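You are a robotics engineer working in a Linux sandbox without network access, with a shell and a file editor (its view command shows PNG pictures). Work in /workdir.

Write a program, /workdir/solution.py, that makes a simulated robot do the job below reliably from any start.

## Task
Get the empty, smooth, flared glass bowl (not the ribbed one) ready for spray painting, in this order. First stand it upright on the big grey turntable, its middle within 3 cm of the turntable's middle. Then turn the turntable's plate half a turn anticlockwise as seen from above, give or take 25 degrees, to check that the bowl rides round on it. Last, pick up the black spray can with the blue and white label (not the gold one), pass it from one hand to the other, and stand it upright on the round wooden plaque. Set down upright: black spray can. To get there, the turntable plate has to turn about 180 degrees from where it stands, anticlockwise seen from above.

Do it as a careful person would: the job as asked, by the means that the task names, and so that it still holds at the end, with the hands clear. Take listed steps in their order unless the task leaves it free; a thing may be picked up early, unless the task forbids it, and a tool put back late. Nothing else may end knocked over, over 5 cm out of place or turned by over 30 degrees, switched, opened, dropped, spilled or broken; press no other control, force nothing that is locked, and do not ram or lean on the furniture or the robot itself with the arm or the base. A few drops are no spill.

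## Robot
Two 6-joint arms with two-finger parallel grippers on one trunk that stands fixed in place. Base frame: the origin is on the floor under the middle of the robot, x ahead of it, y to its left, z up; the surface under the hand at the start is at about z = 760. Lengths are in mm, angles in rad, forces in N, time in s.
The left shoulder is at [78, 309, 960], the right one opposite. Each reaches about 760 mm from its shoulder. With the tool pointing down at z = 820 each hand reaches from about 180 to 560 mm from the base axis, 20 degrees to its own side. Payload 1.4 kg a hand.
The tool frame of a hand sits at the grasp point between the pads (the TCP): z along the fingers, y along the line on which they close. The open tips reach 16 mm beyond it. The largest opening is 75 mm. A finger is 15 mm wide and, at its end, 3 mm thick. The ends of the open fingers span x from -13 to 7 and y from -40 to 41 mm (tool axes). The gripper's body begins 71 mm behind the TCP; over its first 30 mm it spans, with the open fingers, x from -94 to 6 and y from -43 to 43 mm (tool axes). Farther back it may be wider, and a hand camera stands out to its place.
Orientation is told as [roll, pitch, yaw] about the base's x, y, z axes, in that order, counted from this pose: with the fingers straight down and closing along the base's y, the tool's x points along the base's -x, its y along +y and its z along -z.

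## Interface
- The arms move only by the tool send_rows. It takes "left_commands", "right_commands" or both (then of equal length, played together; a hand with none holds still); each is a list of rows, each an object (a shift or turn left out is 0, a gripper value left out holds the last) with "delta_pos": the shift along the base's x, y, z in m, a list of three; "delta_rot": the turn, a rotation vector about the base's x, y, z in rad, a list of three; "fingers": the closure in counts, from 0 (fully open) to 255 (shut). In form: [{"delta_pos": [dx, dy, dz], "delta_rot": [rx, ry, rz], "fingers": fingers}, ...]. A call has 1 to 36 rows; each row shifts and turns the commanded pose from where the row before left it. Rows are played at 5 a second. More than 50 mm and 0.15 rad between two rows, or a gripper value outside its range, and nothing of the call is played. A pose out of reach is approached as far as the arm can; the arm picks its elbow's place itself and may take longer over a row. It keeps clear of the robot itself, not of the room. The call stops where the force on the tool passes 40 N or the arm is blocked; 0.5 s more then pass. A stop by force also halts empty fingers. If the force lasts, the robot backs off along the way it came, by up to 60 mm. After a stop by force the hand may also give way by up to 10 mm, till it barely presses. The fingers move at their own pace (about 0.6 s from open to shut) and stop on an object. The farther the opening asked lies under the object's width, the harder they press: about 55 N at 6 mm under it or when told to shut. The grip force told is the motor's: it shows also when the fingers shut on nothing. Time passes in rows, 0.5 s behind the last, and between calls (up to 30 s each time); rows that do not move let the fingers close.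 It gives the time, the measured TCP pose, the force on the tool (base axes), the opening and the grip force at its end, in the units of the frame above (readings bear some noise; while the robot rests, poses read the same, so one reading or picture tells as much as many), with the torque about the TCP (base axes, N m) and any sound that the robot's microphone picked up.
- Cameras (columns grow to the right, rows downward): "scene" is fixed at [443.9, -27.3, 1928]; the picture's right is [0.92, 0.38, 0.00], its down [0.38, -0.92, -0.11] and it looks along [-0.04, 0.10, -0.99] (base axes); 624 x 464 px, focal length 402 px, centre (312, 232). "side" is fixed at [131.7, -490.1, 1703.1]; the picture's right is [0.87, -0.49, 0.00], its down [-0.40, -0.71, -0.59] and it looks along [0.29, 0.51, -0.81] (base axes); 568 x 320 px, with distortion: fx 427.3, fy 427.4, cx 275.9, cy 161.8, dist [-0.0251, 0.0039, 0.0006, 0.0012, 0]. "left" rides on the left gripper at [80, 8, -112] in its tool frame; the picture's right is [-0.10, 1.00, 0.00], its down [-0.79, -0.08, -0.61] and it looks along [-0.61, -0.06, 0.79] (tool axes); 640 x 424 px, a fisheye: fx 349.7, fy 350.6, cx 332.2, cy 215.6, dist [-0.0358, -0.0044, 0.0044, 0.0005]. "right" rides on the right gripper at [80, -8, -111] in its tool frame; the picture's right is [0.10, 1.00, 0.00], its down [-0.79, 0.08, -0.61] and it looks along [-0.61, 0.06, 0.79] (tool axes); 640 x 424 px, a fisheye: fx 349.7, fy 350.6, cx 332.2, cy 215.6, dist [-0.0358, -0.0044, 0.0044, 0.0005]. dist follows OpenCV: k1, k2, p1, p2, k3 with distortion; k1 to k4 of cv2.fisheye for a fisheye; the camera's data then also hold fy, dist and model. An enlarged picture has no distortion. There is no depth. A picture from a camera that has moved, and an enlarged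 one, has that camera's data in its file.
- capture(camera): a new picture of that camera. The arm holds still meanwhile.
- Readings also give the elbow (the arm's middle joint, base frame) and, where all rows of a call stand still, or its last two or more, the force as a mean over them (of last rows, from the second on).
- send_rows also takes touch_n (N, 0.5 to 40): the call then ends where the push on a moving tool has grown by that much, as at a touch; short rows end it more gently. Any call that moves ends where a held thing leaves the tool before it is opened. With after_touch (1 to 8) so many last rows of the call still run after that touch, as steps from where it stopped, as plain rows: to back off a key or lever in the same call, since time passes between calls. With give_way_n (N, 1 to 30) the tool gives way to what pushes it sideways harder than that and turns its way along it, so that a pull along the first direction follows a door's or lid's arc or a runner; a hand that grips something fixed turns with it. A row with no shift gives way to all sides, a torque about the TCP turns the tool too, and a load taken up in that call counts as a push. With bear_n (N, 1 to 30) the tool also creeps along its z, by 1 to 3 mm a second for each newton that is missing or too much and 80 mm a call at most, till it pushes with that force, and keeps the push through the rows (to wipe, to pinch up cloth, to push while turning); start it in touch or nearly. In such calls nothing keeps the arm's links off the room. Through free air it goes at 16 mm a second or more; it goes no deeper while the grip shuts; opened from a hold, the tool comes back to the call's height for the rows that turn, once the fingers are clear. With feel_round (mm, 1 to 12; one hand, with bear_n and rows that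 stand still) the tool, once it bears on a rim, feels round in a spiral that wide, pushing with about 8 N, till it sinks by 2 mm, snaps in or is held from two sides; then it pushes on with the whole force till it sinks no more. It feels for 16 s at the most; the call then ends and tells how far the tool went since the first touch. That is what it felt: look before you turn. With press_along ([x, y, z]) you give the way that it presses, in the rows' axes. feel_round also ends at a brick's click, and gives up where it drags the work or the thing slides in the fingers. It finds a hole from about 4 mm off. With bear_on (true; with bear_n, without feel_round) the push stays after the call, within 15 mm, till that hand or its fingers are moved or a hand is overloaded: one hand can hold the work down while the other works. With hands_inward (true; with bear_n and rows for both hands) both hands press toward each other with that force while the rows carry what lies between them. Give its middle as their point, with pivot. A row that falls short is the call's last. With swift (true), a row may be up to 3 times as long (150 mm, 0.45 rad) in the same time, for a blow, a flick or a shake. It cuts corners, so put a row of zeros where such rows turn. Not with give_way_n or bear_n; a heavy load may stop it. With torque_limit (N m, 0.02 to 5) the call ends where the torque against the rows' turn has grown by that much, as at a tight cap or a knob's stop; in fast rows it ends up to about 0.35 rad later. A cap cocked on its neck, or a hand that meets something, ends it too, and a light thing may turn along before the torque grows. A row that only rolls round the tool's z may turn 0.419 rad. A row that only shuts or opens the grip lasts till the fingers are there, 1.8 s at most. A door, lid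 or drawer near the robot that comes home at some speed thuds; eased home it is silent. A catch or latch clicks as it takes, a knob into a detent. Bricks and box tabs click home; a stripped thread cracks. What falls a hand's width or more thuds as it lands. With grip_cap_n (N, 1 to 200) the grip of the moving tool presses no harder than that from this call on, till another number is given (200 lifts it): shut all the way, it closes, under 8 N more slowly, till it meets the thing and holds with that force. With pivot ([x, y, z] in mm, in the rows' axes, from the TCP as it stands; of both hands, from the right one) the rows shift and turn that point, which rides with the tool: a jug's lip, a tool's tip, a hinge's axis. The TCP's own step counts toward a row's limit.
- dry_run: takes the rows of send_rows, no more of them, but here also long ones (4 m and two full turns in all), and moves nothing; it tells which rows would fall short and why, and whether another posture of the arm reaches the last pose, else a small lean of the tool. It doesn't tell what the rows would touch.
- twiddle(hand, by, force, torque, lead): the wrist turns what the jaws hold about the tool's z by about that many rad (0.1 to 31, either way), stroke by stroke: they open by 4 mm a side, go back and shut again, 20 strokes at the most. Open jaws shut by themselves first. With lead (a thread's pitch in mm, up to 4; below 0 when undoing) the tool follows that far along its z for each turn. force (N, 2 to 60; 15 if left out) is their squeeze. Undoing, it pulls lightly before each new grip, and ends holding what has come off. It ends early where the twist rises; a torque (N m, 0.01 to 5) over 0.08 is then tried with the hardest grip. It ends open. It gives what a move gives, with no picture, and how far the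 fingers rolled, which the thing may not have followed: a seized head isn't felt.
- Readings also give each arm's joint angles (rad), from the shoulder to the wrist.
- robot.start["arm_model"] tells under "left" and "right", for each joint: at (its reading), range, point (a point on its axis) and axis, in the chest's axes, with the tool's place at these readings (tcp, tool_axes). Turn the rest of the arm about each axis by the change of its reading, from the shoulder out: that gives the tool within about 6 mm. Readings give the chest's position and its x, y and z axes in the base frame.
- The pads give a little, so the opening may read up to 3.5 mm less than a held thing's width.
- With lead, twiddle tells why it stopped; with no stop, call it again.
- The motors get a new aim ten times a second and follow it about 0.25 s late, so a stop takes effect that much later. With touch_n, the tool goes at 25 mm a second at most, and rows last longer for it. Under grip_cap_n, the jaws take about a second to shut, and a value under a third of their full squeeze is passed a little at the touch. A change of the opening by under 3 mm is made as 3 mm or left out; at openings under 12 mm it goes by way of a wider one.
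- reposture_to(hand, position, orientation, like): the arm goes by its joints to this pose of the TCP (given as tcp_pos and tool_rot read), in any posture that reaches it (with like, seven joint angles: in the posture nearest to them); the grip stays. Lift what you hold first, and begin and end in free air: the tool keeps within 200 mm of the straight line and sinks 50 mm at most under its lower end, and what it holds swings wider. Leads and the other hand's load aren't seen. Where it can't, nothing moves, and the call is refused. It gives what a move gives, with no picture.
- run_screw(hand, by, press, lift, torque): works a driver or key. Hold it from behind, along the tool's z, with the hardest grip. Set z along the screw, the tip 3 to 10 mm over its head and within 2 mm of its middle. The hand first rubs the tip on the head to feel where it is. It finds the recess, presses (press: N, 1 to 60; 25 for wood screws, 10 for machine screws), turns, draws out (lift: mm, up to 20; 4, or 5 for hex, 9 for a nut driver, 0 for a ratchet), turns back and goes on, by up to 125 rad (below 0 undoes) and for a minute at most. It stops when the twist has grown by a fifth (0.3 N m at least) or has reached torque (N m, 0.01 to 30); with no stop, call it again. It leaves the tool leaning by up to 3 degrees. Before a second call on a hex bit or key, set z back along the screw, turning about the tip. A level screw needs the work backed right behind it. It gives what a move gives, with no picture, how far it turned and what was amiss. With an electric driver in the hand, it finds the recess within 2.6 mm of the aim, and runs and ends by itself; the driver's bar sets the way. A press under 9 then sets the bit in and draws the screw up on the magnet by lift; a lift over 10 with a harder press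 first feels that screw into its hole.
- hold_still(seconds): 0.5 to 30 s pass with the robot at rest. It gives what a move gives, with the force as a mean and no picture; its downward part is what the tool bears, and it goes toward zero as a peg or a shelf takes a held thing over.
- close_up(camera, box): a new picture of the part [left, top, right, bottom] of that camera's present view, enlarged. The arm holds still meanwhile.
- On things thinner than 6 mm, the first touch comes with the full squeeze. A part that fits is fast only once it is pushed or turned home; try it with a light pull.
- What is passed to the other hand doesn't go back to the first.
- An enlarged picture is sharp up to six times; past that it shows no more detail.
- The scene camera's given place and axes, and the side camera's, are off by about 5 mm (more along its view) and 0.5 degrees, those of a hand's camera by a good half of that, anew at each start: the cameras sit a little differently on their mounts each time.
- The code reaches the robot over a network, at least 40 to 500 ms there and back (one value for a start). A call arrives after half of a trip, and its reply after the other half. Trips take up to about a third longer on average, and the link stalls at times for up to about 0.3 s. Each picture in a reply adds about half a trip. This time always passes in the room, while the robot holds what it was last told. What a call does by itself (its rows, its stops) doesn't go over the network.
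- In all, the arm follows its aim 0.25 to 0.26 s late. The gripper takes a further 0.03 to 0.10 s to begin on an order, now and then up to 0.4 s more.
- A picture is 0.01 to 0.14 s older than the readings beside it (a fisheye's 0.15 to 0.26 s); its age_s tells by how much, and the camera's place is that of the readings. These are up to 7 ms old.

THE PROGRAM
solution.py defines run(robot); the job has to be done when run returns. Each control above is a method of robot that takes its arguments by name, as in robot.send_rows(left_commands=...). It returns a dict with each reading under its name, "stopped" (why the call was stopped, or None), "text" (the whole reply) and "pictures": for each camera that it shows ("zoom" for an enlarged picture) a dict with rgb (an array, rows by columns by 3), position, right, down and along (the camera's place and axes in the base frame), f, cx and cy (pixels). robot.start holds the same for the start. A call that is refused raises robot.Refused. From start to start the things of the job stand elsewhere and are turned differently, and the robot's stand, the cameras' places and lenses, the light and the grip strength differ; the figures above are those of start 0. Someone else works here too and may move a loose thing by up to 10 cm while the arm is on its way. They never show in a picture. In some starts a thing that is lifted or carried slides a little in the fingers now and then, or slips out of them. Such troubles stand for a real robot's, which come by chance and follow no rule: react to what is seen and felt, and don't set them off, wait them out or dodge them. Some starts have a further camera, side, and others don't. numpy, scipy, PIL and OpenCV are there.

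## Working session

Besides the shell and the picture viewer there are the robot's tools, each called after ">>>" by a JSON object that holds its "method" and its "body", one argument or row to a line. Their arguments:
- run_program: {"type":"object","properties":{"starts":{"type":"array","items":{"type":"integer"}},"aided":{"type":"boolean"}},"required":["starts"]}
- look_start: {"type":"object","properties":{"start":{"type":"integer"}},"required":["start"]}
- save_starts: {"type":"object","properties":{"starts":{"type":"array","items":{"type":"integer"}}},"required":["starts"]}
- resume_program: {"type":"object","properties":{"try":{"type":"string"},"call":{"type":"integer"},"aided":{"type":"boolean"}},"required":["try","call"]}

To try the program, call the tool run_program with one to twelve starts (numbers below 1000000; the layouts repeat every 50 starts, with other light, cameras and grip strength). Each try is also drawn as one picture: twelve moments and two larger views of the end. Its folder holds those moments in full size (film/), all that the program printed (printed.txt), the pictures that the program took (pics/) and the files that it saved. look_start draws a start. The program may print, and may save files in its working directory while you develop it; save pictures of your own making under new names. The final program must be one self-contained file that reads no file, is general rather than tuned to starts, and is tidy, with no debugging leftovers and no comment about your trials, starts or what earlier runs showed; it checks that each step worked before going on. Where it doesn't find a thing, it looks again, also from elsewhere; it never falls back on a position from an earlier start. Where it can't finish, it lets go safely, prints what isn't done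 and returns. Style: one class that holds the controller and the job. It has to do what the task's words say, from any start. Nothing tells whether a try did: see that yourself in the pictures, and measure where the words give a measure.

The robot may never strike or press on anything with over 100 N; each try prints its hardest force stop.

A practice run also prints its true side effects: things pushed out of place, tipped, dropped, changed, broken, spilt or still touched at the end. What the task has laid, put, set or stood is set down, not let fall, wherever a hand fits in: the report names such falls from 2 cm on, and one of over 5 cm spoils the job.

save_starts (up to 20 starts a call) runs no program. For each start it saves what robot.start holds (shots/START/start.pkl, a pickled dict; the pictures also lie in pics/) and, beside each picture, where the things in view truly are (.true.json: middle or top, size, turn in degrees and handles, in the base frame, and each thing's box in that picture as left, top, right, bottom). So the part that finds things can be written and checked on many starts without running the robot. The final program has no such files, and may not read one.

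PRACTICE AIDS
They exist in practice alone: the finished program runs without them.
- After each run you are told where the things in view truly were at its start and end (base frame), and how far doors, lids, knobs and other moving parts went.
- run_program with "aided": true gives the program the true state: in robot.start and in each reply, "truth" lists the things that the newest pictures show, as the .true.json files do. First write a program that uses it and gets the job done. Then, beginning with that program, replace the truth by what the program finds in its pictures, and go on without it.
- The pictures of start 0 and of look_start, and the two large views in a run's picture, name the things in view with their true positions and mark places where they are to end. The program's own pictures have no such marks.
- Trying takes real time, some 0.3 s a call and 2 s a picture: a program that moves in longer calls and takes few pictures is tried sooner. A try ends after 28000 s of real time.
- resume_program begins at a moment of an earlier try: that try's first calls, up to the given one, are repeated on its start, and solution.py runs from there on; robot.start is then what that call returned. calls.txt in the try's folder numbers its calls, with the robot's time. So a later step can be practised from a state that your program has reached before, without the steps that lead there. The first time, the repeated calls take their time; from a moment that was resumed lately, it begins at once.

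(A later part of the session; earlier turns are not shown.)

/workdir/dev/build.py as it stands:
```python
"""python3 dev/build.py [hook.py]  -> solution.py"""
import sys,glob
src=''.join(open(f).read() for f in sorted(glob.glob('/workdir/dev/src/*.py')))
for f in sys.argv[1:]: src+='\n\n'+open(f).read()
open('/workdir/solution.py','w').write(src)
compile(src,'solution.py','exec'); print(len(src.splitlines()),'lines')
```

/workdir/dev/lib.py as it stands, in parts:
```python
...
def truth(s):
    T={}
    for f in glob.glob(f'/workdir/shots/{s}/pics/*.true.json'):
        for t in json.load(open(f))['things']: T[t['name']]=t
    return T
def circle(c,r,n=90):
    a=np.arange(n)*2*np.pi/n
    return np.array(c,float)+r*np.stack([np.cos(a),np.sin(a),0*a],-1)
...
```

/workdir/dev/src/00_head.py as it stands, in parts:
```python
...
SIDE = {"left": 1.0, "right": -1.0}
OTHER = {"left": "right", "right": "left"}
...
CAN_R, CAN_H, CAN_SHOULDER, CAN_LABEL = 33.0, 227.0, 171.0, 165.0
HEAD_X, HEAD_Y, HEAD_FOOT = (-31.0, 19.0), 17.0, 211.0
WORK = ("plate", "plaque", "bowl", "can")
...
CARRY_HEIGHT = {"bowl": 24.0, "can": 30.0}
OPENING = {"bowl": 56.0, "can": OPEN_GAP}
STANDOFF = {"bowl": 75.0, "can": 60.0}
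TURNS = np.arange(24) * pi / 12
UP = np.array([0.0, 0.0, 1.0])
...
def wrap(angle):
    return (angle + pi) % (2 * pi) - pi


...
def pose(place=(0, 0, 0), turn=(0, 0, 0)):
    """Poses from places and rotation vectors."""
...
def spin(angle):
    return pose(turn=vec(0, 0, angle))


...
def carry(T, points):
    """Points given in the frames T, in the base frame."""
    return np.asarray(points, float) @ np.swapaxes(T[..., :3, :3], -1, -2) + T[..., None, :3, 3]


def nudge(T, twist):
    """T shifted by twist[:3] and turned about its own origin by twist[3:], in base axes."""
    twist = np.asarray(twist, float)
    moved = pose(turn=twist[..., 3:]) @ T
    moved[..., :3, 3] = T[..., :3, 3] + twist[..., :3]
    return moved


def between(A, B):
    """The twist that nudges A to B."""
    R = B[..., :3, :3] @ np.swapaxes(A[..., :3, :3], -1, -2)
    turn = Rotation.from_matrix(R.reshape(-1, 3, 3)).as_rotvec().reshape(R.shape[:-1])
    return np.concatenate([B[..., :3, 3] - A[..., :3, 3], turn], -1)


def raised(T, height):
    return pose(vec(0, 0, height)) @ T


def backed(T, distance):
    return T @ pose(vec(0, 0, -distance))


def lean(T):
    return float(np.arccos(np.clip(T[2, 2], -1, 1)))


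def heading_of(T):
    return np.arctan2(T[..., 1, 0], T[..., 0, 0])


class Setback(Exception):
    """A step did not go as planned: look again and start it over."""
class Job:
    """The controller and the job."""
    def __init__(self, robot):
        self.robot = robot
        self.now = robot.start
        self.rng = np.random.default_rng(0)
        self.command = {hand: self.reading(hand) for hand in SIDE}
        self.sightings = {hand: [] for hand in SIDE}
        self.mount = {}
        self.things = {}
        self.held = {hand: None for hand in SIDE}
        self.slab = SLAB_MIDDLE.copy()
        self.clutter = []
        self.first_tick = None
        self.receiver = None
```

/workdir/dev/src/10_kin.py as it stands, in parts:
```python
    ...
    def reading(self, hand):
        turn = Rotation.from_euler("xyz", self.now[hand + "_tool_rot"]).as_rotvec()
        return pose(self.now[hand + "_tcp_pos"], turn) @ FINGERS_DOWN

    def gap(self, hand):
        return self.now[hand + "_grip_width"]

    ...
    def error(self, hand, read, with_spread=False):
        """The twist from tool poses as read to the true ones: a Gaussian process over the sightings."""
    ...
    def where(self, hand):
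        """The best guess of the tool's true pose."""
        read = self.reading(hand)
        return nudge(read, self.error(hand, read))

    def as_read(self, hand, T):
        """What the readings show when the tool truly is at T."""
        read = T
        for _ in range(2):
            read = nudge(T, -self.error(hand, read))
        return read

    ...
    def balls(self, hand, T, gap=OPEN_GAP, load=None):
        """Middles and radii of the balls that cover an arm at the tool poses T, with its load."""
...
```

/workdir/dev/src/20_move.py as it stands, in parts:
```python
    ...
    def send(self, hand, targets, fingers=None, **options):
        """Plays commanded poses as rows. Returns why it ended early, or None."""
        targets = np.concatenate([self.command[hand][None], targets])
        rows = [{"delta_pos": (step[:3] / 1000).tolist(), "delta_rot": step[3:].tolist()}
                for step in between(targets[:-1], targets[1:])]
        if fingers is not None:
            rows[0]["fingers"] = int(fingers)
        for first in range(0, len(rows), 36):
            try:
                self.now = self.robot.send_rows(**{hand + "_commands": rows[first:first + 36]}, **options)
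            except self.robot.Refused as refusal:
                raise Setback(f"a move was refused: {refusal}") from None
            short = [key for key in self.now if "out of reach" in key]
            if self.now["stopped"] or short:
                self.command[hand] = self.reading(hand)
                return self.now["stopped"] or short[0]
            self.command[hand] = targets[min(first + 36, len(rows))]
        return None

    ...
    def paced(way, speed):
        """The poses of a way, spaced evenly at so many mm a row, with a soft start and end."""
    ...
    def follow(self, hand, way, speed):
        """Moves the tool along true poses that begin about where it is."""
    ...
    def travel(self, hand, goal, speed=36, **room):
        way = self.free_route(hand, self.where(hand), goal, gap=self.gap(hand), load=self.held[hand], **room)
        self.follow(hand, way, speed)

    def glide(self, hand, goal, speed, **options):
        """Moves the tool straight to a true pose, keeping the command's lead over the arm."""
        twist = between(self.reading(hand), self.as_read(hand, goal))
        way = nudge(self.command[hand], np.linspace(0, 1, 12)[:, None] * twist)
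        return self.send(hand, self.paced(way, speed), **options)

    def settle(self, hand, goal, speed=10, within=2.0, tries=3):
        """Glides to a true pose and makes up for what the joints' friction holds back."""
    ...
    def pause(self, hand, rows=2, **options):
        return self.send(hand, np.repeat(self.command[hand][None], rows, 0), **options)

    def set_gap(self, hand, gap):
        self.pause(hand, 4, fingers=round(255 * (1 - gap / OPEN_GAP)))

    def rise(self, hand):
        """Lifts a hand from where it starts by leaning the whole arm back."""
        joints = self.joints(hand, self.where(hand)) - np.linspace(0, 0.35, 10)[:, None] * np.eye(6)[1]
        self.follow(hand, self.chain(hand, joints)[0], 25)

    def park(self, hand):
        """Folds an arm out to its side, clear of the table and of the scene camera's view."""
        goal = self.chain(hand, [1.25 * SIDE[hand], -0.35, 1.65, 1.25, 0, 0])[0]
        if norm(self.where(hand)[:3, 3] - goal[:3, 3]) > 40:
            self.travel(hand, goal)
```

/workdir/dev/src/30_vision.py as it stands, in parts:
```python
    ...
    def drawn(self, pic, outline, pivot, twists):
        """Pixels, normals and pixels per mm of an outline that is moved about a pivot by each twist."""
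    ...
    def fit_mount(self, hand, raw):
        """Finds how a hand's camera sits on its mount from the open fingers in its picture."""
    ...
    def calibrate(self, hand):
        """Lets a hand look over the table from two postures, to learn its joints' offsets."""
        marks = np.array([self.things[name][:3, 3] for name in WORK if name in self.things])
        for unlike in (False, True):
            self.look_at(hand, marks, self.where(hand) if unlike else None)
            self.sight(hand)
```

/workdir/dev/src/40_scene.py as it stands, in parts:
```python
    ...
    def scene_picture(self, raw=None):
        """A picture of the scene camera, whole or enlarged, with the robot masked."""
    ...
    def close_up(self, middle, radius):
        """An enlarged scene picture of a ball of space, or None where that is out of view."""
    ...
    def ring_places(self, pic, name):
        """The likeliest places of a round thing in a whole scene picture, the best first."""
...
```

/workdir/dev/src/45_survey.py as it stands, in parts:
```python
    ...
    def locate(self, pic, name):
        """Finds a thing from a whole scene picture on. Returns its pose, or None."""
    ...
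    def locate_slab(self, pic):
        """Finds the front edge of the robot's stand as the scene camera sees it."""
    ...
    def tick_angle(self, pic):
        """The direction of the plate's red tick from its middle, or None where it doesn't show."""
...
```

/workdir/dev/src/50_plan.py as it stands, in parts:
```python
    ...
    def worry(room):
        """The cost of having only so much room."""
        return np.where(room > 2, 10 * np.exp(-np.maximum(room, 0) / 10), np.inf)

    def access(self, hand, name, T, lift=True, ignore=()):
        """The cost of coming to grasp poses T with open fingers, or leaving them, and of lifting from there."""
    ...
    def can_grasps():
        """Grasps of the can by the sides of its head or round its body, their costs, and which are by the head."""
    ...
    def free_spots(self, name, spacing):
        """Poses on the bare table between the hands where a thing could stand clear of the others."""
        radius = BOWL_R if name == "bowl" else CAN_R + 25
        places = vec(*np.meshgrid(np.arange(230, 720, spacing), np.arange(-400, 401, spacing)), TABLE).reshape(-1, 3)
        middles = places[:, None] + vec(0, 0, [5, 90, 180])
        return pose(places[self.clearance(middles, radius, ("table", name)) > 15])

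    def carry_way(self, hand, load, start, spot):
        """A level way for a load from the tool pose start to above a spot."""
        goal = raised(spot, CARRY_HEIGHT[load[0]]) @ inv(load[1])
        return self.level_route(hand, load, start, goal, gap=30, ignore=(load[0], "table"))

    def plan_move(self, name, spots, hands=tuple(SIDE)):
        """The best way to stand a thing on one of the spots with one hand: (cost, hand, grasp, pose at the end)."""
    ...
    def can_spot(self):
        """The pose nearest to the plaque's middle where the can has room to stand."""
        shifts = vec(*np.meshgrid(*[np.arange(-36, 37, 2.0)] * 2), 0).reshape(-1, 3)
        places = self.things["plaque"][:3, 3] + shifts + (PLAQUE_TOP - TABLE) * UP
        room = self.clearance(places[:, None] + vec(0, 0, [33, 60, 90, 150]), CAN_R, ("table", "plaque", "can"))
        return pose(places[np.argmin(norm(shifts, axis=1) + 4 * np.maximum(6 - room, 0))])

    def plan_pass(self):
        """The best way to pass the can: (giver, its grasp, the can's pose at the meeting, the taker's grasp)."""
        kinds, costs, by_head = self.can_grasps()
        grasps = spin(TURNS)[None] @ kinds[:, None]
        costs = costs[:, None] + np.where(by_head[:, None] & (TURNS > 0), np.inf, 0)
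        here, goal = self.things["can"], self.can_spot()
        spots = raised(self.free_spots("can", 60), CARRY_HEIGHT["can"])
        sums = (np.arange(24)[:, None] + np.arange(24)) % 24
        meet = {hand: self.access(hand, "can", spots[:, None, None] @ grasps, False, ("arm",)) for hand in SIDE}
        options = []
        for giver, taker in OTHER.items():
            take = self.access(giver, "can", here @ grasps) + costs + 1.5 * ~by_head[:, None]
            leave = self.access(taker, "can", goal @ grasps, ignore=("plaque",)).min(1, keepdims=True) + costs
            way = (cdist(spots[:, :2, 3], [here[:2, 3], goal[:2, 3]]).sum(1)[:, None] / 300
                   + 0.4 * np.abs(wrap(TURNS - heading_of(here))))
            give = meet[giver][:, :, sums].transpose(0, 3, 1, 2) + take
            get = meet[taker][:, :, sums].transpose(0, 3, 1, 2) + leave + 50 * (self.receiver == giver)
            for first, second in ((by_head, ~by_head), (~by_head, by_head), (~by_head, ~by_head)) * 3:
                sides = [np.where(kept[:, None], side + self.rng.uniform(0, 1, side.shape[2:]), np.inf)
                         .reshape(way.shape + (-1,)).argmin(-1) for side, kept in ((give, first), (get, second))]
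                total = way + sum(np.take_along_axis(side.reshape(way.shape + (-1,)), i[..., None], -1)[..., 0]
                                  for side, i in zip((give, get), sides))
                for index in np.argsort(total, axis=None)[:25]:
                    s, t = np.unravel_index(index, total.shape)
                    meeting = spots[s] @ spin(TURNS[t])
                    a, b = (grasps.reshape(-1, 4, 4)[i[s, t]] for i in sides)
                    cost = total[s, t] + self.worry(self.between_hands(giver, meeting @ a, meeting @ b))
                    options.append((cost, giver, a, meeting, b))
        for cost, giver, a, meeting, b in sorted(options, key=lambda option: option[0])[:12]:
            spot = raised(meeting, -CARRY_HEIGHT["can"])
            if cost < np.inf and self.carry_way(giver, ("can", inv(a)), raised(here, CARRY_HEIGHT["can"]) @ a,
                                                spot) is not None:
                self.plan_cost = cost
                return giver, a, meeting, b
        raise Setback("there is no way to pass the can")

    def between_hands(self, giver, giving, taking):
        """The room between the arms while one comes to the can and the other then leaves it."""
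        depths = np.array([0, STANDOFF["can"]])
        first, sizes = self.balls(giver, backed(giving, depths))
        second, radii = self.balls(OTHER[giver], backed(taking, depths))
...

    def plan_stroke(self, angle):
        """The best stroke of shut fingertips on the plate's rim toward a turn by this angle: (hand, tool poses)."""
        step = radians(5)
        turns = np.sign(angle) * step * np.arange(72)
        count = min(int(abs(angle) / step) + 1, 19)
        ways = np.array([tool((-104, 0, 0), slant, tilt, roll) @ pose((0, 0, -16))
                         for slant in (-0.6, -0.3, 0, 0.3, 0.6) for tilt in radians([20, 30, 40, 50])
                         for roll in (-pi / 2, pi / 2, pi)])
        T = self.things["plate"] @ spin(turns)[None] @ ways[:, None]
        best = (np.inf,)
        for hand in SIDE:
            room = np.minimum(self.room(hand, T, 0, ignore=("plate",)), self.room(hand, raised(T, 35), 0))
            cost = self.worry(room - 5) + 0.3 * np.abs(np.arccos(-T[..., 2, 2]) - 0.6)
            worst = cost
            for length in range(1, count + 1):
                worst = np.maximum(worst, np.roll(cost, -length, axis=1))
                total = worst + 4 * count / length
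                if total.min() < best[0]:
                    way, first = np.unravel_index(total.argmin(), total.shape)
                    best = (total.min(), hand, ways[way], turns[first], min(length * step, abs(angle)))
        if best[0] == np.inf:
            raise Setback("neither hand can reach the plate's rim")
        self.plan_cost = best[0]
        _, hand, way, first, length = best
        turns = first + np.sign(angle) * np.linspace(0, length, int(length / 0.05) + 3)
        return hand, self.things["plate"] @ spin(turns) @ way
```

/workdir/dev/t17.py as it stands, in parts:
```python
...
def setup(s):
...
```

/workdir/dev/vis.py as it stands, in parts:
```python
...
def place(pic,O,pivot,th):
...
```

```bash
cd /workdir/dev; cat > t18.py <<'E'
exec(open('t17.py').read().split("if __name__")[0])
rm=lambda c: f'{-10*np.log(c/10):3.0f}' if c<np.inf else '  -'
for s in range(40):
    j=setup(s); j.things['bowl']=j.things['plate'].copy()
    kinds,costs,by_head=j.can_grasps(); grasps=spin(TURNS)[None]@kinds[:,None]; out=f'{s:2d} can {j.things["can"][:2,3]} {np.degrees(heading_of(j.things["can"])):4.0f} plq {j.things["plaque"][:2,3]}'
    for h in SIDE:
        take=j.access(h,'can',j.things['can']@grasps); leave=j.access(h,'can',j.can_spot()@grasps,ignore=('plaque',))
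        out+=f' | {h[0]} take head {rm(take[by_head,0].min())} body {rm(take[~by_head].min())} leave head {rm(leave[by_head].min())} body {rm(leave[~by_head].min())}'
    print(out)
E
python3 t18.py
```

```text
 0 can [328. 215.]  -43 plq [ 455. -229.] | l take head  91 body  35 leave head  76 body  70 | r take head   - body  58 leave head 102 body  70
 1 can [367. 219.]   98 plq [ 482. -140.] | l take head  29 body  33 leave head  96 body  70 | r take head  90 body  58 leave head 101 body  70
 2 can [411. 218.]  124 plq [395.  69.] | l take head 102 body  41 leave head 102 body  57 | r take head   - body  58 leave head 101 body  70
 3 can [367.  41.]  -95 plq [ 295. -181.] | l take head  93 body  57 leave head 100 body  70 | r take head 101 body  58 leave head  94 body  33
 4 can [313. -96.]   40 plq [ 173. -243.] | l take head   - body  58 leave head  76 body  50 | r take head 101 body  29 leave head  20 body   -
 5 can [551. 271.]   36 plq [343. -47.] | l take head 100 body  58 leave head 101 body  70 | r take head   - body  14 leave head 102 body  59
 6 can [356. 223.]   86 plq [399.  -9.] | l take head   3 body  33 leave head 101 body  70 | r take head  95 body  58 leave head 101 body  70
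 7 can [212. 146.]  -15 plq [ 298. -115.] | l take head  61 body  13 leave head 101 body  70 | r take head   - body  38 leave head  99 body  31
 8 can [429. 242.] -120 plq [ 392. -236.] | l take head  29 body  58 leave head  94 body  70 | r take head  85 body  58 leave head 101 body  41
 9 can [439. 123.]  162 plq [381. -60.] | l take head 101 body  58 leave head 101 body  70 | r take head   - body  58 leave head 102 body  64
10 can [413. 154.] -160 plq [ 373. -123.] | l take head 102 body  55 leave head 100 body  70 | r take head  88 body  58 leave head 102 body  40
11 can [371. 167.] -114 plq [ 223. -149.] | l take head   - body  32 leave head 101 body  53 | r take head  99 body  58 leave head  61 body  17
12 can [412.   1.]  -78 plq [ 250. -211.] | l take head 101 body  58 leave head  99 body  66 | r take head  68 body  58 leave head  51 body   -
13 can [646. 177.]  -20 plq [472. 188.] | l take head  96 body  58 leave head 101 body  70 | r take head   - body  11 leave head  94 body  70
14 can [291. 116.]   26 plq [ 266. -158.] | l take head  30 body  34 leave head 101 body  70 | r take head  56 body  58 leave head  82 body  40
15 can [386. 260.]   19 plq [ 327. -120.] | l take head 100 body  32 leave head 101 body  70 | r take head  43 body  58 leave head 101 body  30
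16 can [426. 194.]  -51 plq [ 484. -209.] | l take head 102 body  58 leave head  75 body  70 | r take head   - body  58 leave head 101 body  70
17 can [465. 178.]  -54 plq [414. -39.] | l take head 102 body  58 leave head 101 body  70 | r take head   - body  58 leave head 101 body  54
18 can [382.  77.]  129 plq [ 423. -135.] | l take head 101 body  58 leave head  99 body  70 | r take head   - body  58 leave head 102 body  70
19 can [457. 208.] -162 plq [ 426. -315.] | l take head 101 body  58 leave head  25 body  47 | r take head  61 body  58 leave head 102 body  49
20 can [384. 286.]  -44 plq [ 419. -210.] | l take head 101 body  32 leave head  95 body  70 | r take head   - body  58 leave head 102 body  47
21 can [392. 199.]  159 plq [324.  53.] | l take head 101 body  40 leave head 102 body  45 | r take head   - body  52 leave head 101 body  70
22 can [458. 262.]  115 plq [392.  87.] | l take head  80 body  58 leave head 102 body  53 | r take head   - body  55 leave head 101 body  70
23 can [457. 193.]  -71 plq [ 397. -105.] | l take head  89 body  58 leave head 100 body  70 | r take head   8 body  58 leave head 102 body  56
24 can [417. 246.] -139 plq [348.  79.] | l take head 102 body  49 leave head 102 body  53 | r take head  81 body  58 leave head 101 body  70
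25 can [467. -15.]   16 plq [ 375. -220.] | l take head  61 body  58 leave head  96 body  70 | r take head 101 body  58 leave head 101 body  32
26 can [337.  94.]  -92 plq [286. -73.] | l take head  81 body  35 leave head 101 body  70 | r take head 101 body  46 leave head 101 body  29
27 can [349. 341.]  147 plq [454. -78.] | l take head  99 body  34 leave head 100 body  70 | r take head   - body  47 leave head 101 body  70
28 can [306. 215.]   29 plq [ 351. -136.] | l take head  58 body  35 leave head 100 body  70 | r take head  37 body  58 leave head 101 body  29
29 can [327. 182.]  101 plq [333. -11.] | l take head  55 body  34 leave head 102 body  63 | r take head  97 body  50 leave head 102 body  57
30 can [403. 289.]  -11 plq [421. -46.] | l take head 101 body  45 leave head 101 body  70 | r take head   - body  58 leave head 101 body  70
31 can [392. 184.]   80 plq [ 436. -210.] | l take head   - body  49 leave head  94 body  70 | r take head  96 body  58 leave head 102 body  59
32 can [278. 133.]  133 plq [ 393. -218.] | l take head  75 body  36 leave head  96 body  59 | r take head   8 body  58 leave head 101 body  33
33 can [332. 148.] -180 plq [345.  -5.] | l take head  99 body  31 leave head 101 body  70 | r take head  35 body  51 leave head 102 body  67
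34 can [456. 245.]  106 plq [ 355. -108.] | l take head  45 body  58 leave head 101 body  70 | r take head   - body  58 leave head 101 body  32
35 can [427. 236.]  135 plq [ 518. -174.] | l take head 101 body  58 leave head  78 body  70 | r take head   - body  58 leave head 101 body  70
36 can [515. 226.]  156 plq [408.  33.] | l take head 101 body  58 leave head 101 body  70 | r take head   - body  55 leave head 101 body  70
37 can [362. 114.]   41 plq [ 452. -159.] | l take head  15 body  39 leave head  96 body  62 | r take head 100 body  58 leave head 102 body  62
38 can [759. 299.]  -23 plq [376. -13.] | l take head  28 body  51 leave head 101 body  70 | r take head   - body   - leave head 101 body  70
39 can [565. 241.]  113 plq [386. -21.] | l take head  49 body  58 leave head 101 body  70 | r take head   - body  26 leave head 101 body  70
```

```bash
cd /workdir; python3 - <<'E'
p='/workdir/dev/src/50_plan.py'
s=open(p).read()
i=s.index('    def plan_pass(self)'); k=s.index('    def plan_stroke')
s=s[:i]+'''    def plan_pass(self):
        """The best way to pass the can: (giver, its grasp, the can's pose at the meeting, the taker's grasp)."""
        kinds, costs, by_head = self.can_grasps()
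        turns = [range(1 if head else len(TURNS)) for head in by_head]
        kind, turn = np.array([(k, t) for k in range(len(kinds)) for t in turns[k]]).T
        every = spin(TURNS)[None] @ kinds[:, None]
        grasps, here, goal = every[kind, turn], self.things["can"], self.can_spot()
        spots = raised(self.free_spots("can", 60), CARRY_HEIGHT["can"])
        meetings = (spots[:, None] @ spin(TURNS)).reshape(-1, 4, 4)
        detour = (cdist(meetings[:, :2, 3], [here[:2, 3], goal[:2, 3]]).sum(1) / 400
                  + 0.3 * np.abs(wrap(heading_of(meetings) - heading_of(here))))
        meet = {hand: self.access(hand, "can", spots[:, None, None] @ every, False, ("arm",))
                [:, kind, (np.arange(len(TURNS))[:, None] + turn) % len(TURNS)].reshape(len(meetings), -1)
                + costs[kind] for hand in SIDE}
        options = []
        for giver, taker in OTHER.items():
            give = meet[giver] + self.access(giver, "can", here @ grasps) + 1.5 * ~by_head[kind] + detour[:, None]
            get = meet[taker] + self.access(taker, "can", goal @ every, ignore=("plaque",)).min(1)[kind]
            odds = give + get.min(1, keepdims=True) - self.rng.gumbel(size=give.shape)
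            m, a = np.unravel_index(np.argsort(odds, axis=None)[:800].repeat(3), give.shape)
            odds = np.where(by_head[kind[a], None] & by_head[kind], np.inf, get[m])
            b = (odds - self.rng.gumbel(size=odds.shape)).argmin(1)
            room = self.between_hands(giver, meetings[m] @ grasps[a], meetings[m] @ grasps[b])
            total = give[m, a] + get[m, b] + self.worry(room - 4) + 50 * (giver == self.receiver)
            options += [(total[i], giver, grasps[a[i]], meetings[m[i]], grasps[b[i]]) for i in np.argsort(total)[:8]]
        for cost, giver, grasp, meeting, taking in sorted(options, key=lambda option: option[0]):
            start, spot = raised(here, CARRY_HEIGHT["can"]) @ grasp, raised(meeting, -CARRY_HEIGHT["can"])
            if cost < np.inf and self.carry_way(giver, ("can", inv(grasp)), start, spot) is not None:
                self.plan_cost = cost
                return giver, grasp, meeting, taking
        raise Setback("there is no way to pass the can")

    def between_hands(self, giver, giving, taking):
        """The room between the arms at pairs of grasps, while one comes to the can and the other then leaves it."""
        depths = np.array([0, STANDOFF["can"]])
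        first, sizes = self.balls(giver, backed(giving[:, None], depths))
        second, radii = self.balls(OTHER[giver], backed(taking[:, None], depths))
        reach = np.tile(sizes, 2)[:, None] + np.tile(radii, 2)
        return np.array([(cdist(np.vstack(a), np.vstack(b)) - reach).min() for a, b in zip(first, second)])

'''+s[k:]
open(p,'w').write(s)
E
cd dev; timeout 550 python3 t17.py | sed 's/| turn[^|]*//'
```

```text
 0 bowl 0.5 right 0.2s | can left 3.2 h216 tilt60 camdn -> h125 tilt70 camup at [350.  80.] 1.4s
 1 bowl 0.4 right 0.2s | can left 4.1 h218 tilt30 camdn -> h125 tilt70 camup at [350.  80.] 1.4s
 2 bowl 0.2 right 0.1s | can left 3.4 h217 tilt50 camdn -> h125 tilt90 camdn at [350. 200.] 1.2s
 3 bowl 0.2 right 0.2s | can left 2.3 h217 tilt40 camdn -> h125 tilt70 camup at [290. -40.] 1.2s
 4 bowl 0.1 right 0.1s | can right 2.7 h218 tilt30 camdn -> h125 tilt90 camdn at [ 290. -160.] 1.7s
 5 bowl 0.5 right 0.1s | can left 5.4 h217 tilt40 camdn -> h125 tilt80 camdn at [290.  80.] 1.3s
 6 bowl inf None 0.0s | can right 2.8 h216 tilt70 camdn -> h125 tilt70 camup at [290. 200.] 1.3s
 7 bowl 0.1 right 0.1s | can left 3.0 h218 tilt30 camdn -> h125 tilt70 camup at [290.  80.] 1.2s
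 8 bowl 0.1 right 0.1s | can left 5.2 h217 tilt40 camdn -> h125 tilt70 camup at [290. -40.] 1.3s
 9 bowl 0.1 right 0.1s | can left 3.5 h216 tilt60 camdn -> h145 tilt70 camup at [290.  80.] 1.2s
10 bowl 1.4 right 0.1s | can right 3.0 h216 tilt60 camdn -> h125 tilt70 camup at [350.  80.] 1.3s
11 bowl 0.1 right 0.2s | can right 2.8 h217 tilt50 camdn -> h125 tilt70 camup at [290.  20.] 1.3s
12 bowl 0.4 right 0.1s | can right 2.8 h217 tilt50 camdn -> h125 tilt70 camup at [350. -40.] 1.4s
13 bowl 1.0 right 0.2s | can left 5.4 h216 tilt60 camdn -> h125 tilt90 camdn at [290. 200.] 1.2s
14 bowl 0.1 right 0.1s | can right 2.8 h217 tilt40 camdn -> h125 tilt70 camup at [290.  80.] 1.1s
15 bowl 0.1 right 0.2s | can left 3.2 h218 tilt30 camdn -> h125 tilt70 camup at [350.  80.] 1.0s
16 bowl 4.5 right 0.1s | can left 3.1 h217 tilt40 camdn -> h125 tilt70 camup at [290.  20.] 1.4s
17 bowl 0.1 right 0.1s | can left 2.9 h217 tilt40 camdn -> h145 tilt70 camup at [350.  80.] 1.1s
18 bowl 0.2 right 0.1s | can left 2.5 h217 tilt40 camdn -> h125 tilt70 camup at [350.  80.] 1.1s
19 bowl 0.1 right 0.1s | can left 3.6 h217 tilt40 camdn -> h125 tilt70 camup at [470.  20.] 1.2s
20 bowl 0.1 right 0.2s | can left 3.0 h218 tilt30 camdn -> h125 tilt70 camup at [350.  80.] 1.2s
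21 bowl 0.6 right 0.1s | can left 5.2 h217 tilt50 camdn -> h125 tilt80 camdn at [350. 200.] 1.1s
22 bowl 0.1 right 0.2s | can left 3.2 h217 tilt50 camdn -> h125 tilt70 camup at [290. -40.] 1.1s
23 bowl 0.2 right 0.1s | can left 3.1 h217 tilt40 camdn -> h125 tilt70 camup at [290.  80.] 1.1s
24 bowl 0.5 right 0.1s | can right 3.2 h216 tilt80 camdn -> h125 tilt70 camup at [290. 200.] 1.1s
25 bowl inf None 0.0s | can left 3.2 h216 tilt60 camdn -> h125 tilt70 camup at [350. -40.] 1.1s
26 bowl 0.8 right 0.1s | can right 2.4 h217 tilt50 camdn -> h125 tilt70 camup at [290.  80.] 1.1s
27 bowl 0.1 right 0.1s | can left 4.7 h217 tilt40 camdn -> h125 tilt70 camup at [290.  20.] 1.1s
28 bowl 0.9 right 0.1s | can left 3.1 h218 tilt30 camdn -> h125 tilt70 camup at [290.  20.] 1.0s
29 bowl 0.1 right 0.1s | can right 2.6 h216 tilt60 camdn -> h125 tilt70 camup at [290. 200.] 1.0s
30 bowl 0.1 right 0.1s | can left 3.3 h218 tilt30 camdn -> h125 tilt70 camup at [290.  20.] 1.1s
31 bowl 0.1 right 0.1s | can right 4.4 h217 tilt50 camdn -> h125 tilt90 camdn at [ 290. -100.] 1.2s
32 bowl 0.1 right 0.1s | can left 2.8 h217 tilt40 camdn -> h125 tilt70 camup at [ 290. -100.] 1.0s
33 bowl 1.0 left 0.1s | can right 3.3 h216 tilt60 camdn -> h125 tilt70 camup at [350. 140.] 1.1s
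34 bowl 0.1 right 0.1s | can left 3.2 h217 tilt50 camdn -> h125 tilt70 camup at [350.  80.] 1.1s
35 bowl inf None 0.0s | can left 3.9 h218 tilt30 camdn -> h125 tilt90 camdn at [410. 200.] 1.4s
36 bowl 0.2 right 0.1s | can left 4.0 h218 tilt30 camdn -> h125 tilt90 camdn at [290. 140.] 1.1s
37 bowl 0.9 left 0.1s | can right 3.4 h217 tilt40 camdn -> h125 tilt90 camdn at [ 290. -160.] 1.2s
38 bowl 0.1 right 0.2s | can left 6.4 h216 tilt80 camdn -> h145 tilt70 camup at [ 350. -160.] 1.2s
39 bowl 0.7 right 0.1s | can left 4.0 h216 tilt70 camdn -> h125 tilt70 camup at [290.  80.] 1.1s
```

```bash
cd /workdir; cat > dev/src/60_job.py <<'E'

    # ------------------------------------------------------------------ handling things

    def confirm(self, hand, name):
        if self.sight(hand, name) < 0.4:
            raise Setback(f"the {name} is not where it was seen")

    def take(self, hand, name, grasp):
        """Brings a hand to a grasp, guided by its camera, and shuts it."""
        goal = self.things[name] @ grasp
        self.set_gap(hand, OPENING[name])
        self.travel(hand, backed(goal, STANDOFF[name]))
        self.engaged[hand] = name
        for share in (1, 0.6, 0):
            stop = backed(goal, share * STANDOFF[name])
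            self.settle(hand, stop, within=6)
            self.confirm(hand, name)
            self.settle(hand, stop, speed=6, within=4 if share == 1 else 2)
        self.set_gap(hand, 0)
        width = 4 if name == "bowl" else 2 * (CAN_R if grasp[2, 3] < CAN_SHOULDER else HEAD_Y)
        if not max(width - 6, 0.8) < self.gap(hand) < width + 6:
            raise Setback(f"the fingers did not close well on the {name}")
        self.held[hand] = (name, inv(self.where(hand)) @ self.things[name])

    def level(self, hand, place):
        """Measures the load's seat, and brings the load upright to a place."""
        self.sight_load(hand)
        now = self.where(hand) @ self.held[hand][1]
        self.settle(hand, pose(place) @ spin(heading_of(now)) @ inv(self.held[hand][1]), speed=8, within=3)

    def lift(self, hand):
        name = self.held[hand][0]
        above = self.things[name][:3, 3] + CARRY_HEIGHT[name] * UP
        self.settle(hand, raised(self.where(hand), CARRY_HEIGHT[name]), speed=7, within=5)
        self.level(hand, above)

    def bring(self, hand, spot):
        """Carries the load, low and upright, to above a spot."""
        self.follow(hand, self.carry_way(hand, self.held[hand], self.where(hand), spot), 16)

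    def set_down(self, hand, spot, under=None):
        """Stands the load on a spot and lets go."""
        name = self.held[hand][0]
        self.sight(hand, under)
        self.level(hand, spot[:3, 3] + 14 * UP)
        self.lower(hand)
        self.things[name] = self.where(hand) @ self.held[hand][1]
        self.back_off(hand)

    def lower(self, hand):
        """Lowers the tool till it, or its load, bears on what is under it."""
        self.pause(hand, 10, bear_n=4, press_along=[0, 0, -1])

    def back_off(self, hand):
        """Opens a hand that is at a thing and draws it back."""
        name, self.engaged[hand], self.held[hand] = self.engaged[hand], None, None
        if name == "plate":
            self.glide(hand, raised(self.where(hand), 35), 10)
        elif name:
            self.set_gap(hand, OPENING[name])
            self.glide(hand, backed(self.where(hand), STANDOFF[name]), 9)

    def move(self, name, hand, grasp, spot, under=None):
        self.take(hand, name, grasp)
        self.lift(hand)
        self.bring(hand, spot)
        self.set_down(hand, spot, under)

    # ------------------------------------------------------------------ the job

    def survey(self):
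        """Finds the job's things, with the arms out of the way."""
        for hand in SIDE:
            self.park(hand)
        pic = self.scene_picture()
        if "plate" not in self.things:
            self.locate_slab(pic)
            self.things.update(("ribbed", T) for score, T in self.ring_places(pic, "ribbed")[:1] if score > 0.68)
        for name in WORK["plate" in self.things:]:
            T = self.locate(pic, name)
            if T is None:
                raise Setback(f"the {name} was not found")
            self.things[name] = T

    def plate_turn(self):
        """How far the plate has turned anticlockwise since it was first seen."""
        for hand in (None, *SIDE):
            if hand:
                self.park(hand)
            tick = self.tick_angle(self.close_up(self.things["plate"][:3, 3], 130))
            if tick is not None:
                if self.first_tick is None:
                    self.first_tick = tick
                return wrap(tick - self.first_tick - 2) + 2
        raise Setback("the plate's tick does not show")

    def place_bowl(self):
        plate = self.things["plate"]
        cost, hand, grasp, spot = self.plan_move("bowl", plate[None])
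        if cost < 5:
            return self.move("bowl", hand, grasp, spot, "plate")
        raise Setback("two stages needed")

    def turn_plate(self):
        for _ in range(8):
            rest = pi - self.plate_turn()
            if abs(rest) < radians(8):
                return
            hand, way = self.plan_stroke(rest)
            self.set_gap(hand, 0)
            self.travel(hand, raised(way[0], 35))
            self.engaged[hand] = "plate"
            self.sight(hand, "plate")
            self.settle(hand, raised(way[0], 10), speed=8)
            self.lower(hand)
            rows = self.paced(self.as_read(hand, way), 10)
            lead = between(self.as_read(hand, way[0]), self.command[hand])
            self.send(hand, nudge(rows, lead), bear_n=5, press_along=[0, 0, -1])
            self.back_off(hand)

    def pass_can(self):
        giver, grasp, meeting, taking = self.plan_pass()
        taker = OTHER[giver]
        self.take(giver, "can", grasp)
        self.lift(giver)
        self.bring(giver, raised(meeting, -CARRY_HEIGHT["can"]))
        self.level(giver, meeting[:3, 3])
        self.things["can"] = self.where(giver) @ self.held[giver][1]
        self.take(taker, "can", taking)
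        self.back_off(giver)
        self.receiver = taker
        self.level(taker, meeting[:3, 3])
        self.park(giver)
        self.place_can(taker)

    def place_can(self, hand):
        spots = self.can_spot() @ spin(TURNS)
        seat = self.held[hand][1]
        cost = self.access(hand, "can", spots @ inv(seat), ignore=("plaque",))
        cost += 0.5 * np.abs(wrap(TURNS - heading_of(self.where(hand) @ seat)))
        spot = spots[cost.argmin()]
        self.bring(hand, spot)
        self.set_down(hand, spot, "plaque")

    def run(self):
        for hand in SIDE:
            self.fit_mount(hand, self.robot.start["pictures"][hand])
            self.rise(hand)
        self.survey()
        self.plate_turn()
        for hand in SIDE:
            self.calibrate(hand)
            self.park(hand)
        self.place_bowl()
        self.survey()
        self.turn_plate()
        self.survey()
        self.pass_can()
        self.survey()


def run(robot):
    Job(robot).run()
E
python3 - <<'E'
def sub(p,a,b):
    p='/workdir/dev/src/'+p; s=open(p).read(); assert s.count(a)==1,(p,a,s.count(a)); open(p,'w').write(s.replace(a,b))
sub('00_head.py','''        self.first_tick = None
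''','''        self.engaged = {hand: None for hand in SIDE}
        self.first_tick = None
''')
sub('20_move.py','''            if self.now["stopped"] or short:
''','''            if self.now["stopped"] or short:
''')
E
cat > dev/hook.py <<'E'
import pickle, traceback
np.set_printoptions(precision=1,suppress=True,linewidth=220)
NM={'plate':'turntable plate','plaque':'round wooden plaque','bowl':'flared bowl','can':'black spray paint can'}
def tw(t): return f'{t[:3]} {np.degrees(t[3:])}'
class Spy:
    def __init__(s,r): s.r=r; s.start=r.start; s.Refused=r.Refused; s.n=0; s.truth={}; s.last=None
    def __getattr__(s,k):
        f=getattr(s.r,k)
        def g(**kw):
            s.n+=1; o=f(**kw); s.last=o
            if o.get('pictures') and o.get('truth'): s.fresh={t['name']:t for t in o['truth']}; s.truth.update(s.fresh)
            return o
        return g
class Dev(Job):
    def __init__(s,r):
        super().__init__(Spy(r)); s.out=open('log.txt','w'); s.last_align=None; s.dump=[]
    def log(s,*a): print(f'#{s.robot.n} t{s.now["time_s"]:.0f}',*a,file=s.out,flush=True)
    def tr(s,name,T):
        t=s.robot.truth.get(NM.get(name))
        if not t: return ''
        h={'bowl':47,'can':113.5,'plaque':6,'plate':-4}[name]
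        return f'| vs true {carry(T,[(0,0,h)])[0]-t["centre"]} tilt {np.degrees(lean(T)):.1f}/{t.get("tilt")} z{t.get("foot_top_z",[0])[0]}'+(f' dyaw {np.degrees(wrap(heading_of(T)-radians(t["yaw"]))):.0f}' if name=='can' else '')
    def send(s,hand,targets,fingers=None,**kw):
        before=s.reading(hand); r=None
        try: r=super().send(hand,targets,fingers,**kw); return r
        finally:
            o=s.now
            if len(targets)>1 or kw or r or norm(between(before,s.reading(hand))[:3])>0.5:
                s.log(f'  {hand[0]} {len(targets)}r',kw or '',f'f{fingers}' if fingers is not None else '','at',s.reading(hand)[:3,3],'lag',tw(between(targets[-1],s.reading(hand))),'F',np.array(o[hand+'_force']),'w',o[hand+'_grip_width'],o[hand+'_gripper_force'],r or '',{k:v for k,v in o.items() if not k.startswith(('left_','right_','chest')) and k not in('time_s','text','pictures','stopped','truth')} or '')
    def align(s,pic,outline,pivot,spread,seeds=1500):
        r=super().align(pic,outline,pivot,spread,seeds); s.aligns=getattr(s,'aligns',[])[-3:]+[(pic,outline,pivot,r)]; return r
    def draw(s,tag,k):
        im=None
        for pic,outline,pivot,(t,_,found) in s.aligns[-k:]:
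            if im is None:
                im=(255*(pic['rgb']/255.)**0.8).astype(np.uint8); im[pic['hidden']]//=2
                for u,v in s.drawn(pic,outline,pivot,np.zeros((1,6)))[0][0]:
                    if abs(u)+abs(v)<4000: cv2.circle(im,(int(u),int(v)),1,(0,90,255),-1)
            for (u,v),f in zip(s.drawn(pic,outline,pivot,t[None])[0][0],found):
                if abs(u)+abs(v)<4000: cv2.circle(im,(int(u),int(v)),1,(0,200,0) if f>0.5 else (255,0,0),-1)
        cv2.putText(im,f'{s.robot.n} {tag}',(5,18),0,0.6,(255,0,255),2); cv2.imwrite(f'v{s.robot.n:03d}.jpg',im[:,:,::-1])
    def hand_picture(s,hand):
        pic=super().hand_picture(hand)
        s.dump.append((s.robot.n,hand,{k:v for k,v in s.now.items() if k not in('pictures','text')},{k:v for k,v in pic.items() if k not in('rgb','edges','hidden')},dict(s.things),dict(s.held),dict(s.mount),{h:list(v) for h,v in s.sightings.items()},dict(s.robot.truth)))
        return pic
    def sight(s,hand,focus=None,**kw):
        T=s.where(hand); r=super().sight(hand,focus,**kw)
        s.log(f'SIGHT {hand} {focus} sup {r:.2f} change',tw(between(T,s.where(hand))),'err',tw(s.error(hand,s.reading(hand))),s.tr(focus,s.things[focus]) if focus else ''); s.draw(f'{hand} {focus} {r:.2f}',2 if focus else 1); return r
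    def sight_load(s,hand,**kw):
        n,a=s.held[hand]; r=super().sight_load(hand,**kw); T=s.where(hand)
        s.log(f'LOAD {hand} {n} sup {r:.2f} change',tw(between(T@a,T@s.held[hand][1])),s.tr(n,T@s.held[hand][1])); s.draw(f'{hand} load {r:.2f}',2); return r
    def inspect(s,name,T):
        r=super().inspect(name,T); s.log(f'INSPECT {name} sup {r[0]:.2f} at',r[1][:3,3],s.tr(name,r[1])); return r
    def plate_turn(s):
        r=super().plate_turn(); s.log(f'TURN {np.degrees(r):.1f} true',s.robot.truth.get('turntable plate',{}).get('now')); return r
def traced(name):
    def f(s,*a,**k):
        s.log(name.upper(),*[x if isinstance(x,str) else (f'{x[:3,3]}z{x[:3,2]*10}' if getattr(x,'shape',0)==(4,4) else '') for x in a]); return getattr(Job,name)(s,*a,**k)
    setattr(Dev,name,f)
for n in 'take lift bring set_down back_off survey place_bowl turn_plate pass_can place_can calibrate recover'.split():
    if hasattr(Job,n): traced(n)
def run(robot):
    j=Dev(robot)
    try: j.run()
    except Exception: j.log(traceback.format_exc()); print(traceback.format_exc()[-600:])
    pickle.dump(j.dump,open('dump.pkl','wb'))
E
python3 dev/build.py dev/hook.py
```

```text
1262 lines
```

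>>> {"method": "run_program", "body": {
  "starts": [2],
  "aided": true
}}

```text
start 2: the program ran to its end; ended at 186 s after 78 calls; force stops 1, the hardest at 84 N; side effects: flared bowl tipped; turntable plate is still touched; picture: runs/008_start2/film.png
truly, at the start (base frame, mm): flared bowl middle [613.0, 127.0, 807.0], turned -82.0 degrees; turntable top [578.0, -142.0, 786.0], turned -90.0 degrees; turntable plate middle [578.0, -142.0, 782.0], turned to 0.0 degrees (shut 0.0, open 360.0); black spray paint can middle [411.0, 218.0, 873.0], turned 124.0 degrees; round wooden plaque middle [395.0, 69.0, 766.0], turned -3.0 degrees; black can trigger middle [428.0, 193.0, 960.0], turned to -0.0 degrees (shut 0.0, open 17.0); ribbed bowl middle [588.0, 402.0, 804.0], turned -90.0 degrees
truly, at the end (base frame, mm): flared bowl middle [538.0, 63.0, 815.0], turned 98.0 degrees; turntable top [579.0, -148.0, 786.0], turned 132.0 degrees; turntable plate middle [579.0, -148.0, 782.0], turned to 222.6 degrees (shut 0.0, open 360.0); black spray paint can middle [411.0, 218.0, 873.0], turned 124.0 degrees; round wooden plaque middle [395.0, 69.0, 766.0], turned -3.0 degrees; wire stand middle [794.0, 21.0, 775.0], turned to -0.0 degrees (shut 0.0, open 60.0); glue gun trigger middle [815.0, 1.0, 798.0], turned to -0.0 degrees (shut 0.0, open 18.0); sheet of paper middle [789.0, 60.0, 762.0], its own corners [[752.0, 181.0, 775.0], [661.0, 78.0, 760.0], [823.0, -65.0, 760.0], [913.0, 38.0, 777.0]], 100% lying open; glue gun middle [813.0, 3.0, 790.0], turned -45.0 degrees; loaded glue stick middle [832.0, -16.0, 852.0], slid to 30.0 (shut 0.0, open 100.0); outlet switch middle [622.0, -411.0, 798.0], turned to 14.0 degrees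 (shut -14.0, open 14.0); black can trigger middle [428.0, 193.0, 960.0], turned to -0.0 degrees (shut 0.0, open 17.0); glue gun cord middle [853.0, -227.0, 771.0]; glue gun plug middle [700.0, -410.0, 801.0], turned -90.0 degrees; sanding block middle [495.0, -485.0, 775.0], turned -15.0 degrees
truly, parts that move: turntable plate turns from 0 (shut) to 360 (open) degrees: 0 at the start, -15.6 to 222.6 on the way, 222.6 at the end; black can trigger turns from 0 (shut) to 17 (open) degrees: -0 at the start, -0 to -0 on the way, -0 at the end; loaded glue stick slides from 0 (shut) to 100 (open) mm: 30 at the start, 30 to 30 on the way, 30 at the end; wire stand turns from 0 (shut) to 60 (open) degrees: -0 at the start, -0 to -0 on the way, -0 at the end; glue gun trigger turns from 0 (shut) to 18 (open) degrees: -0 at the start, -0 to -0 on the way, -0 at the end; outlet switch turns from -14 (shut) to 14 (open) degrees: 14 at the start, 14 to 14 on the way, 14 at the end
                    ~~~~~~~~~~~~~~~~~^^^^^^^^^^
  File "solution.py", line 1142, in turn_plate
    self.travel(hand, raised(way[0], 35))
    ~~~~~~~~~~~^^^^^^^^^^^^^^^^^^^^^^^^^^
  File "solution.py", line 433, in travel
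    self.follow(hand, way, speed)
    ~~~~~~~~~~~^^^^^^^^^^^^^^^^^^
  File "solution.py", line 429, in follow
    raise Setback(f"the {hand} arm was stopped: {stopped}")
<run_path>.Setback: the right arm was stopped: stopped in row 35 (right hand): the force on the tool passed its limit at 84 N (the readings are from after the stop); the commanded pose is now the measured one
```

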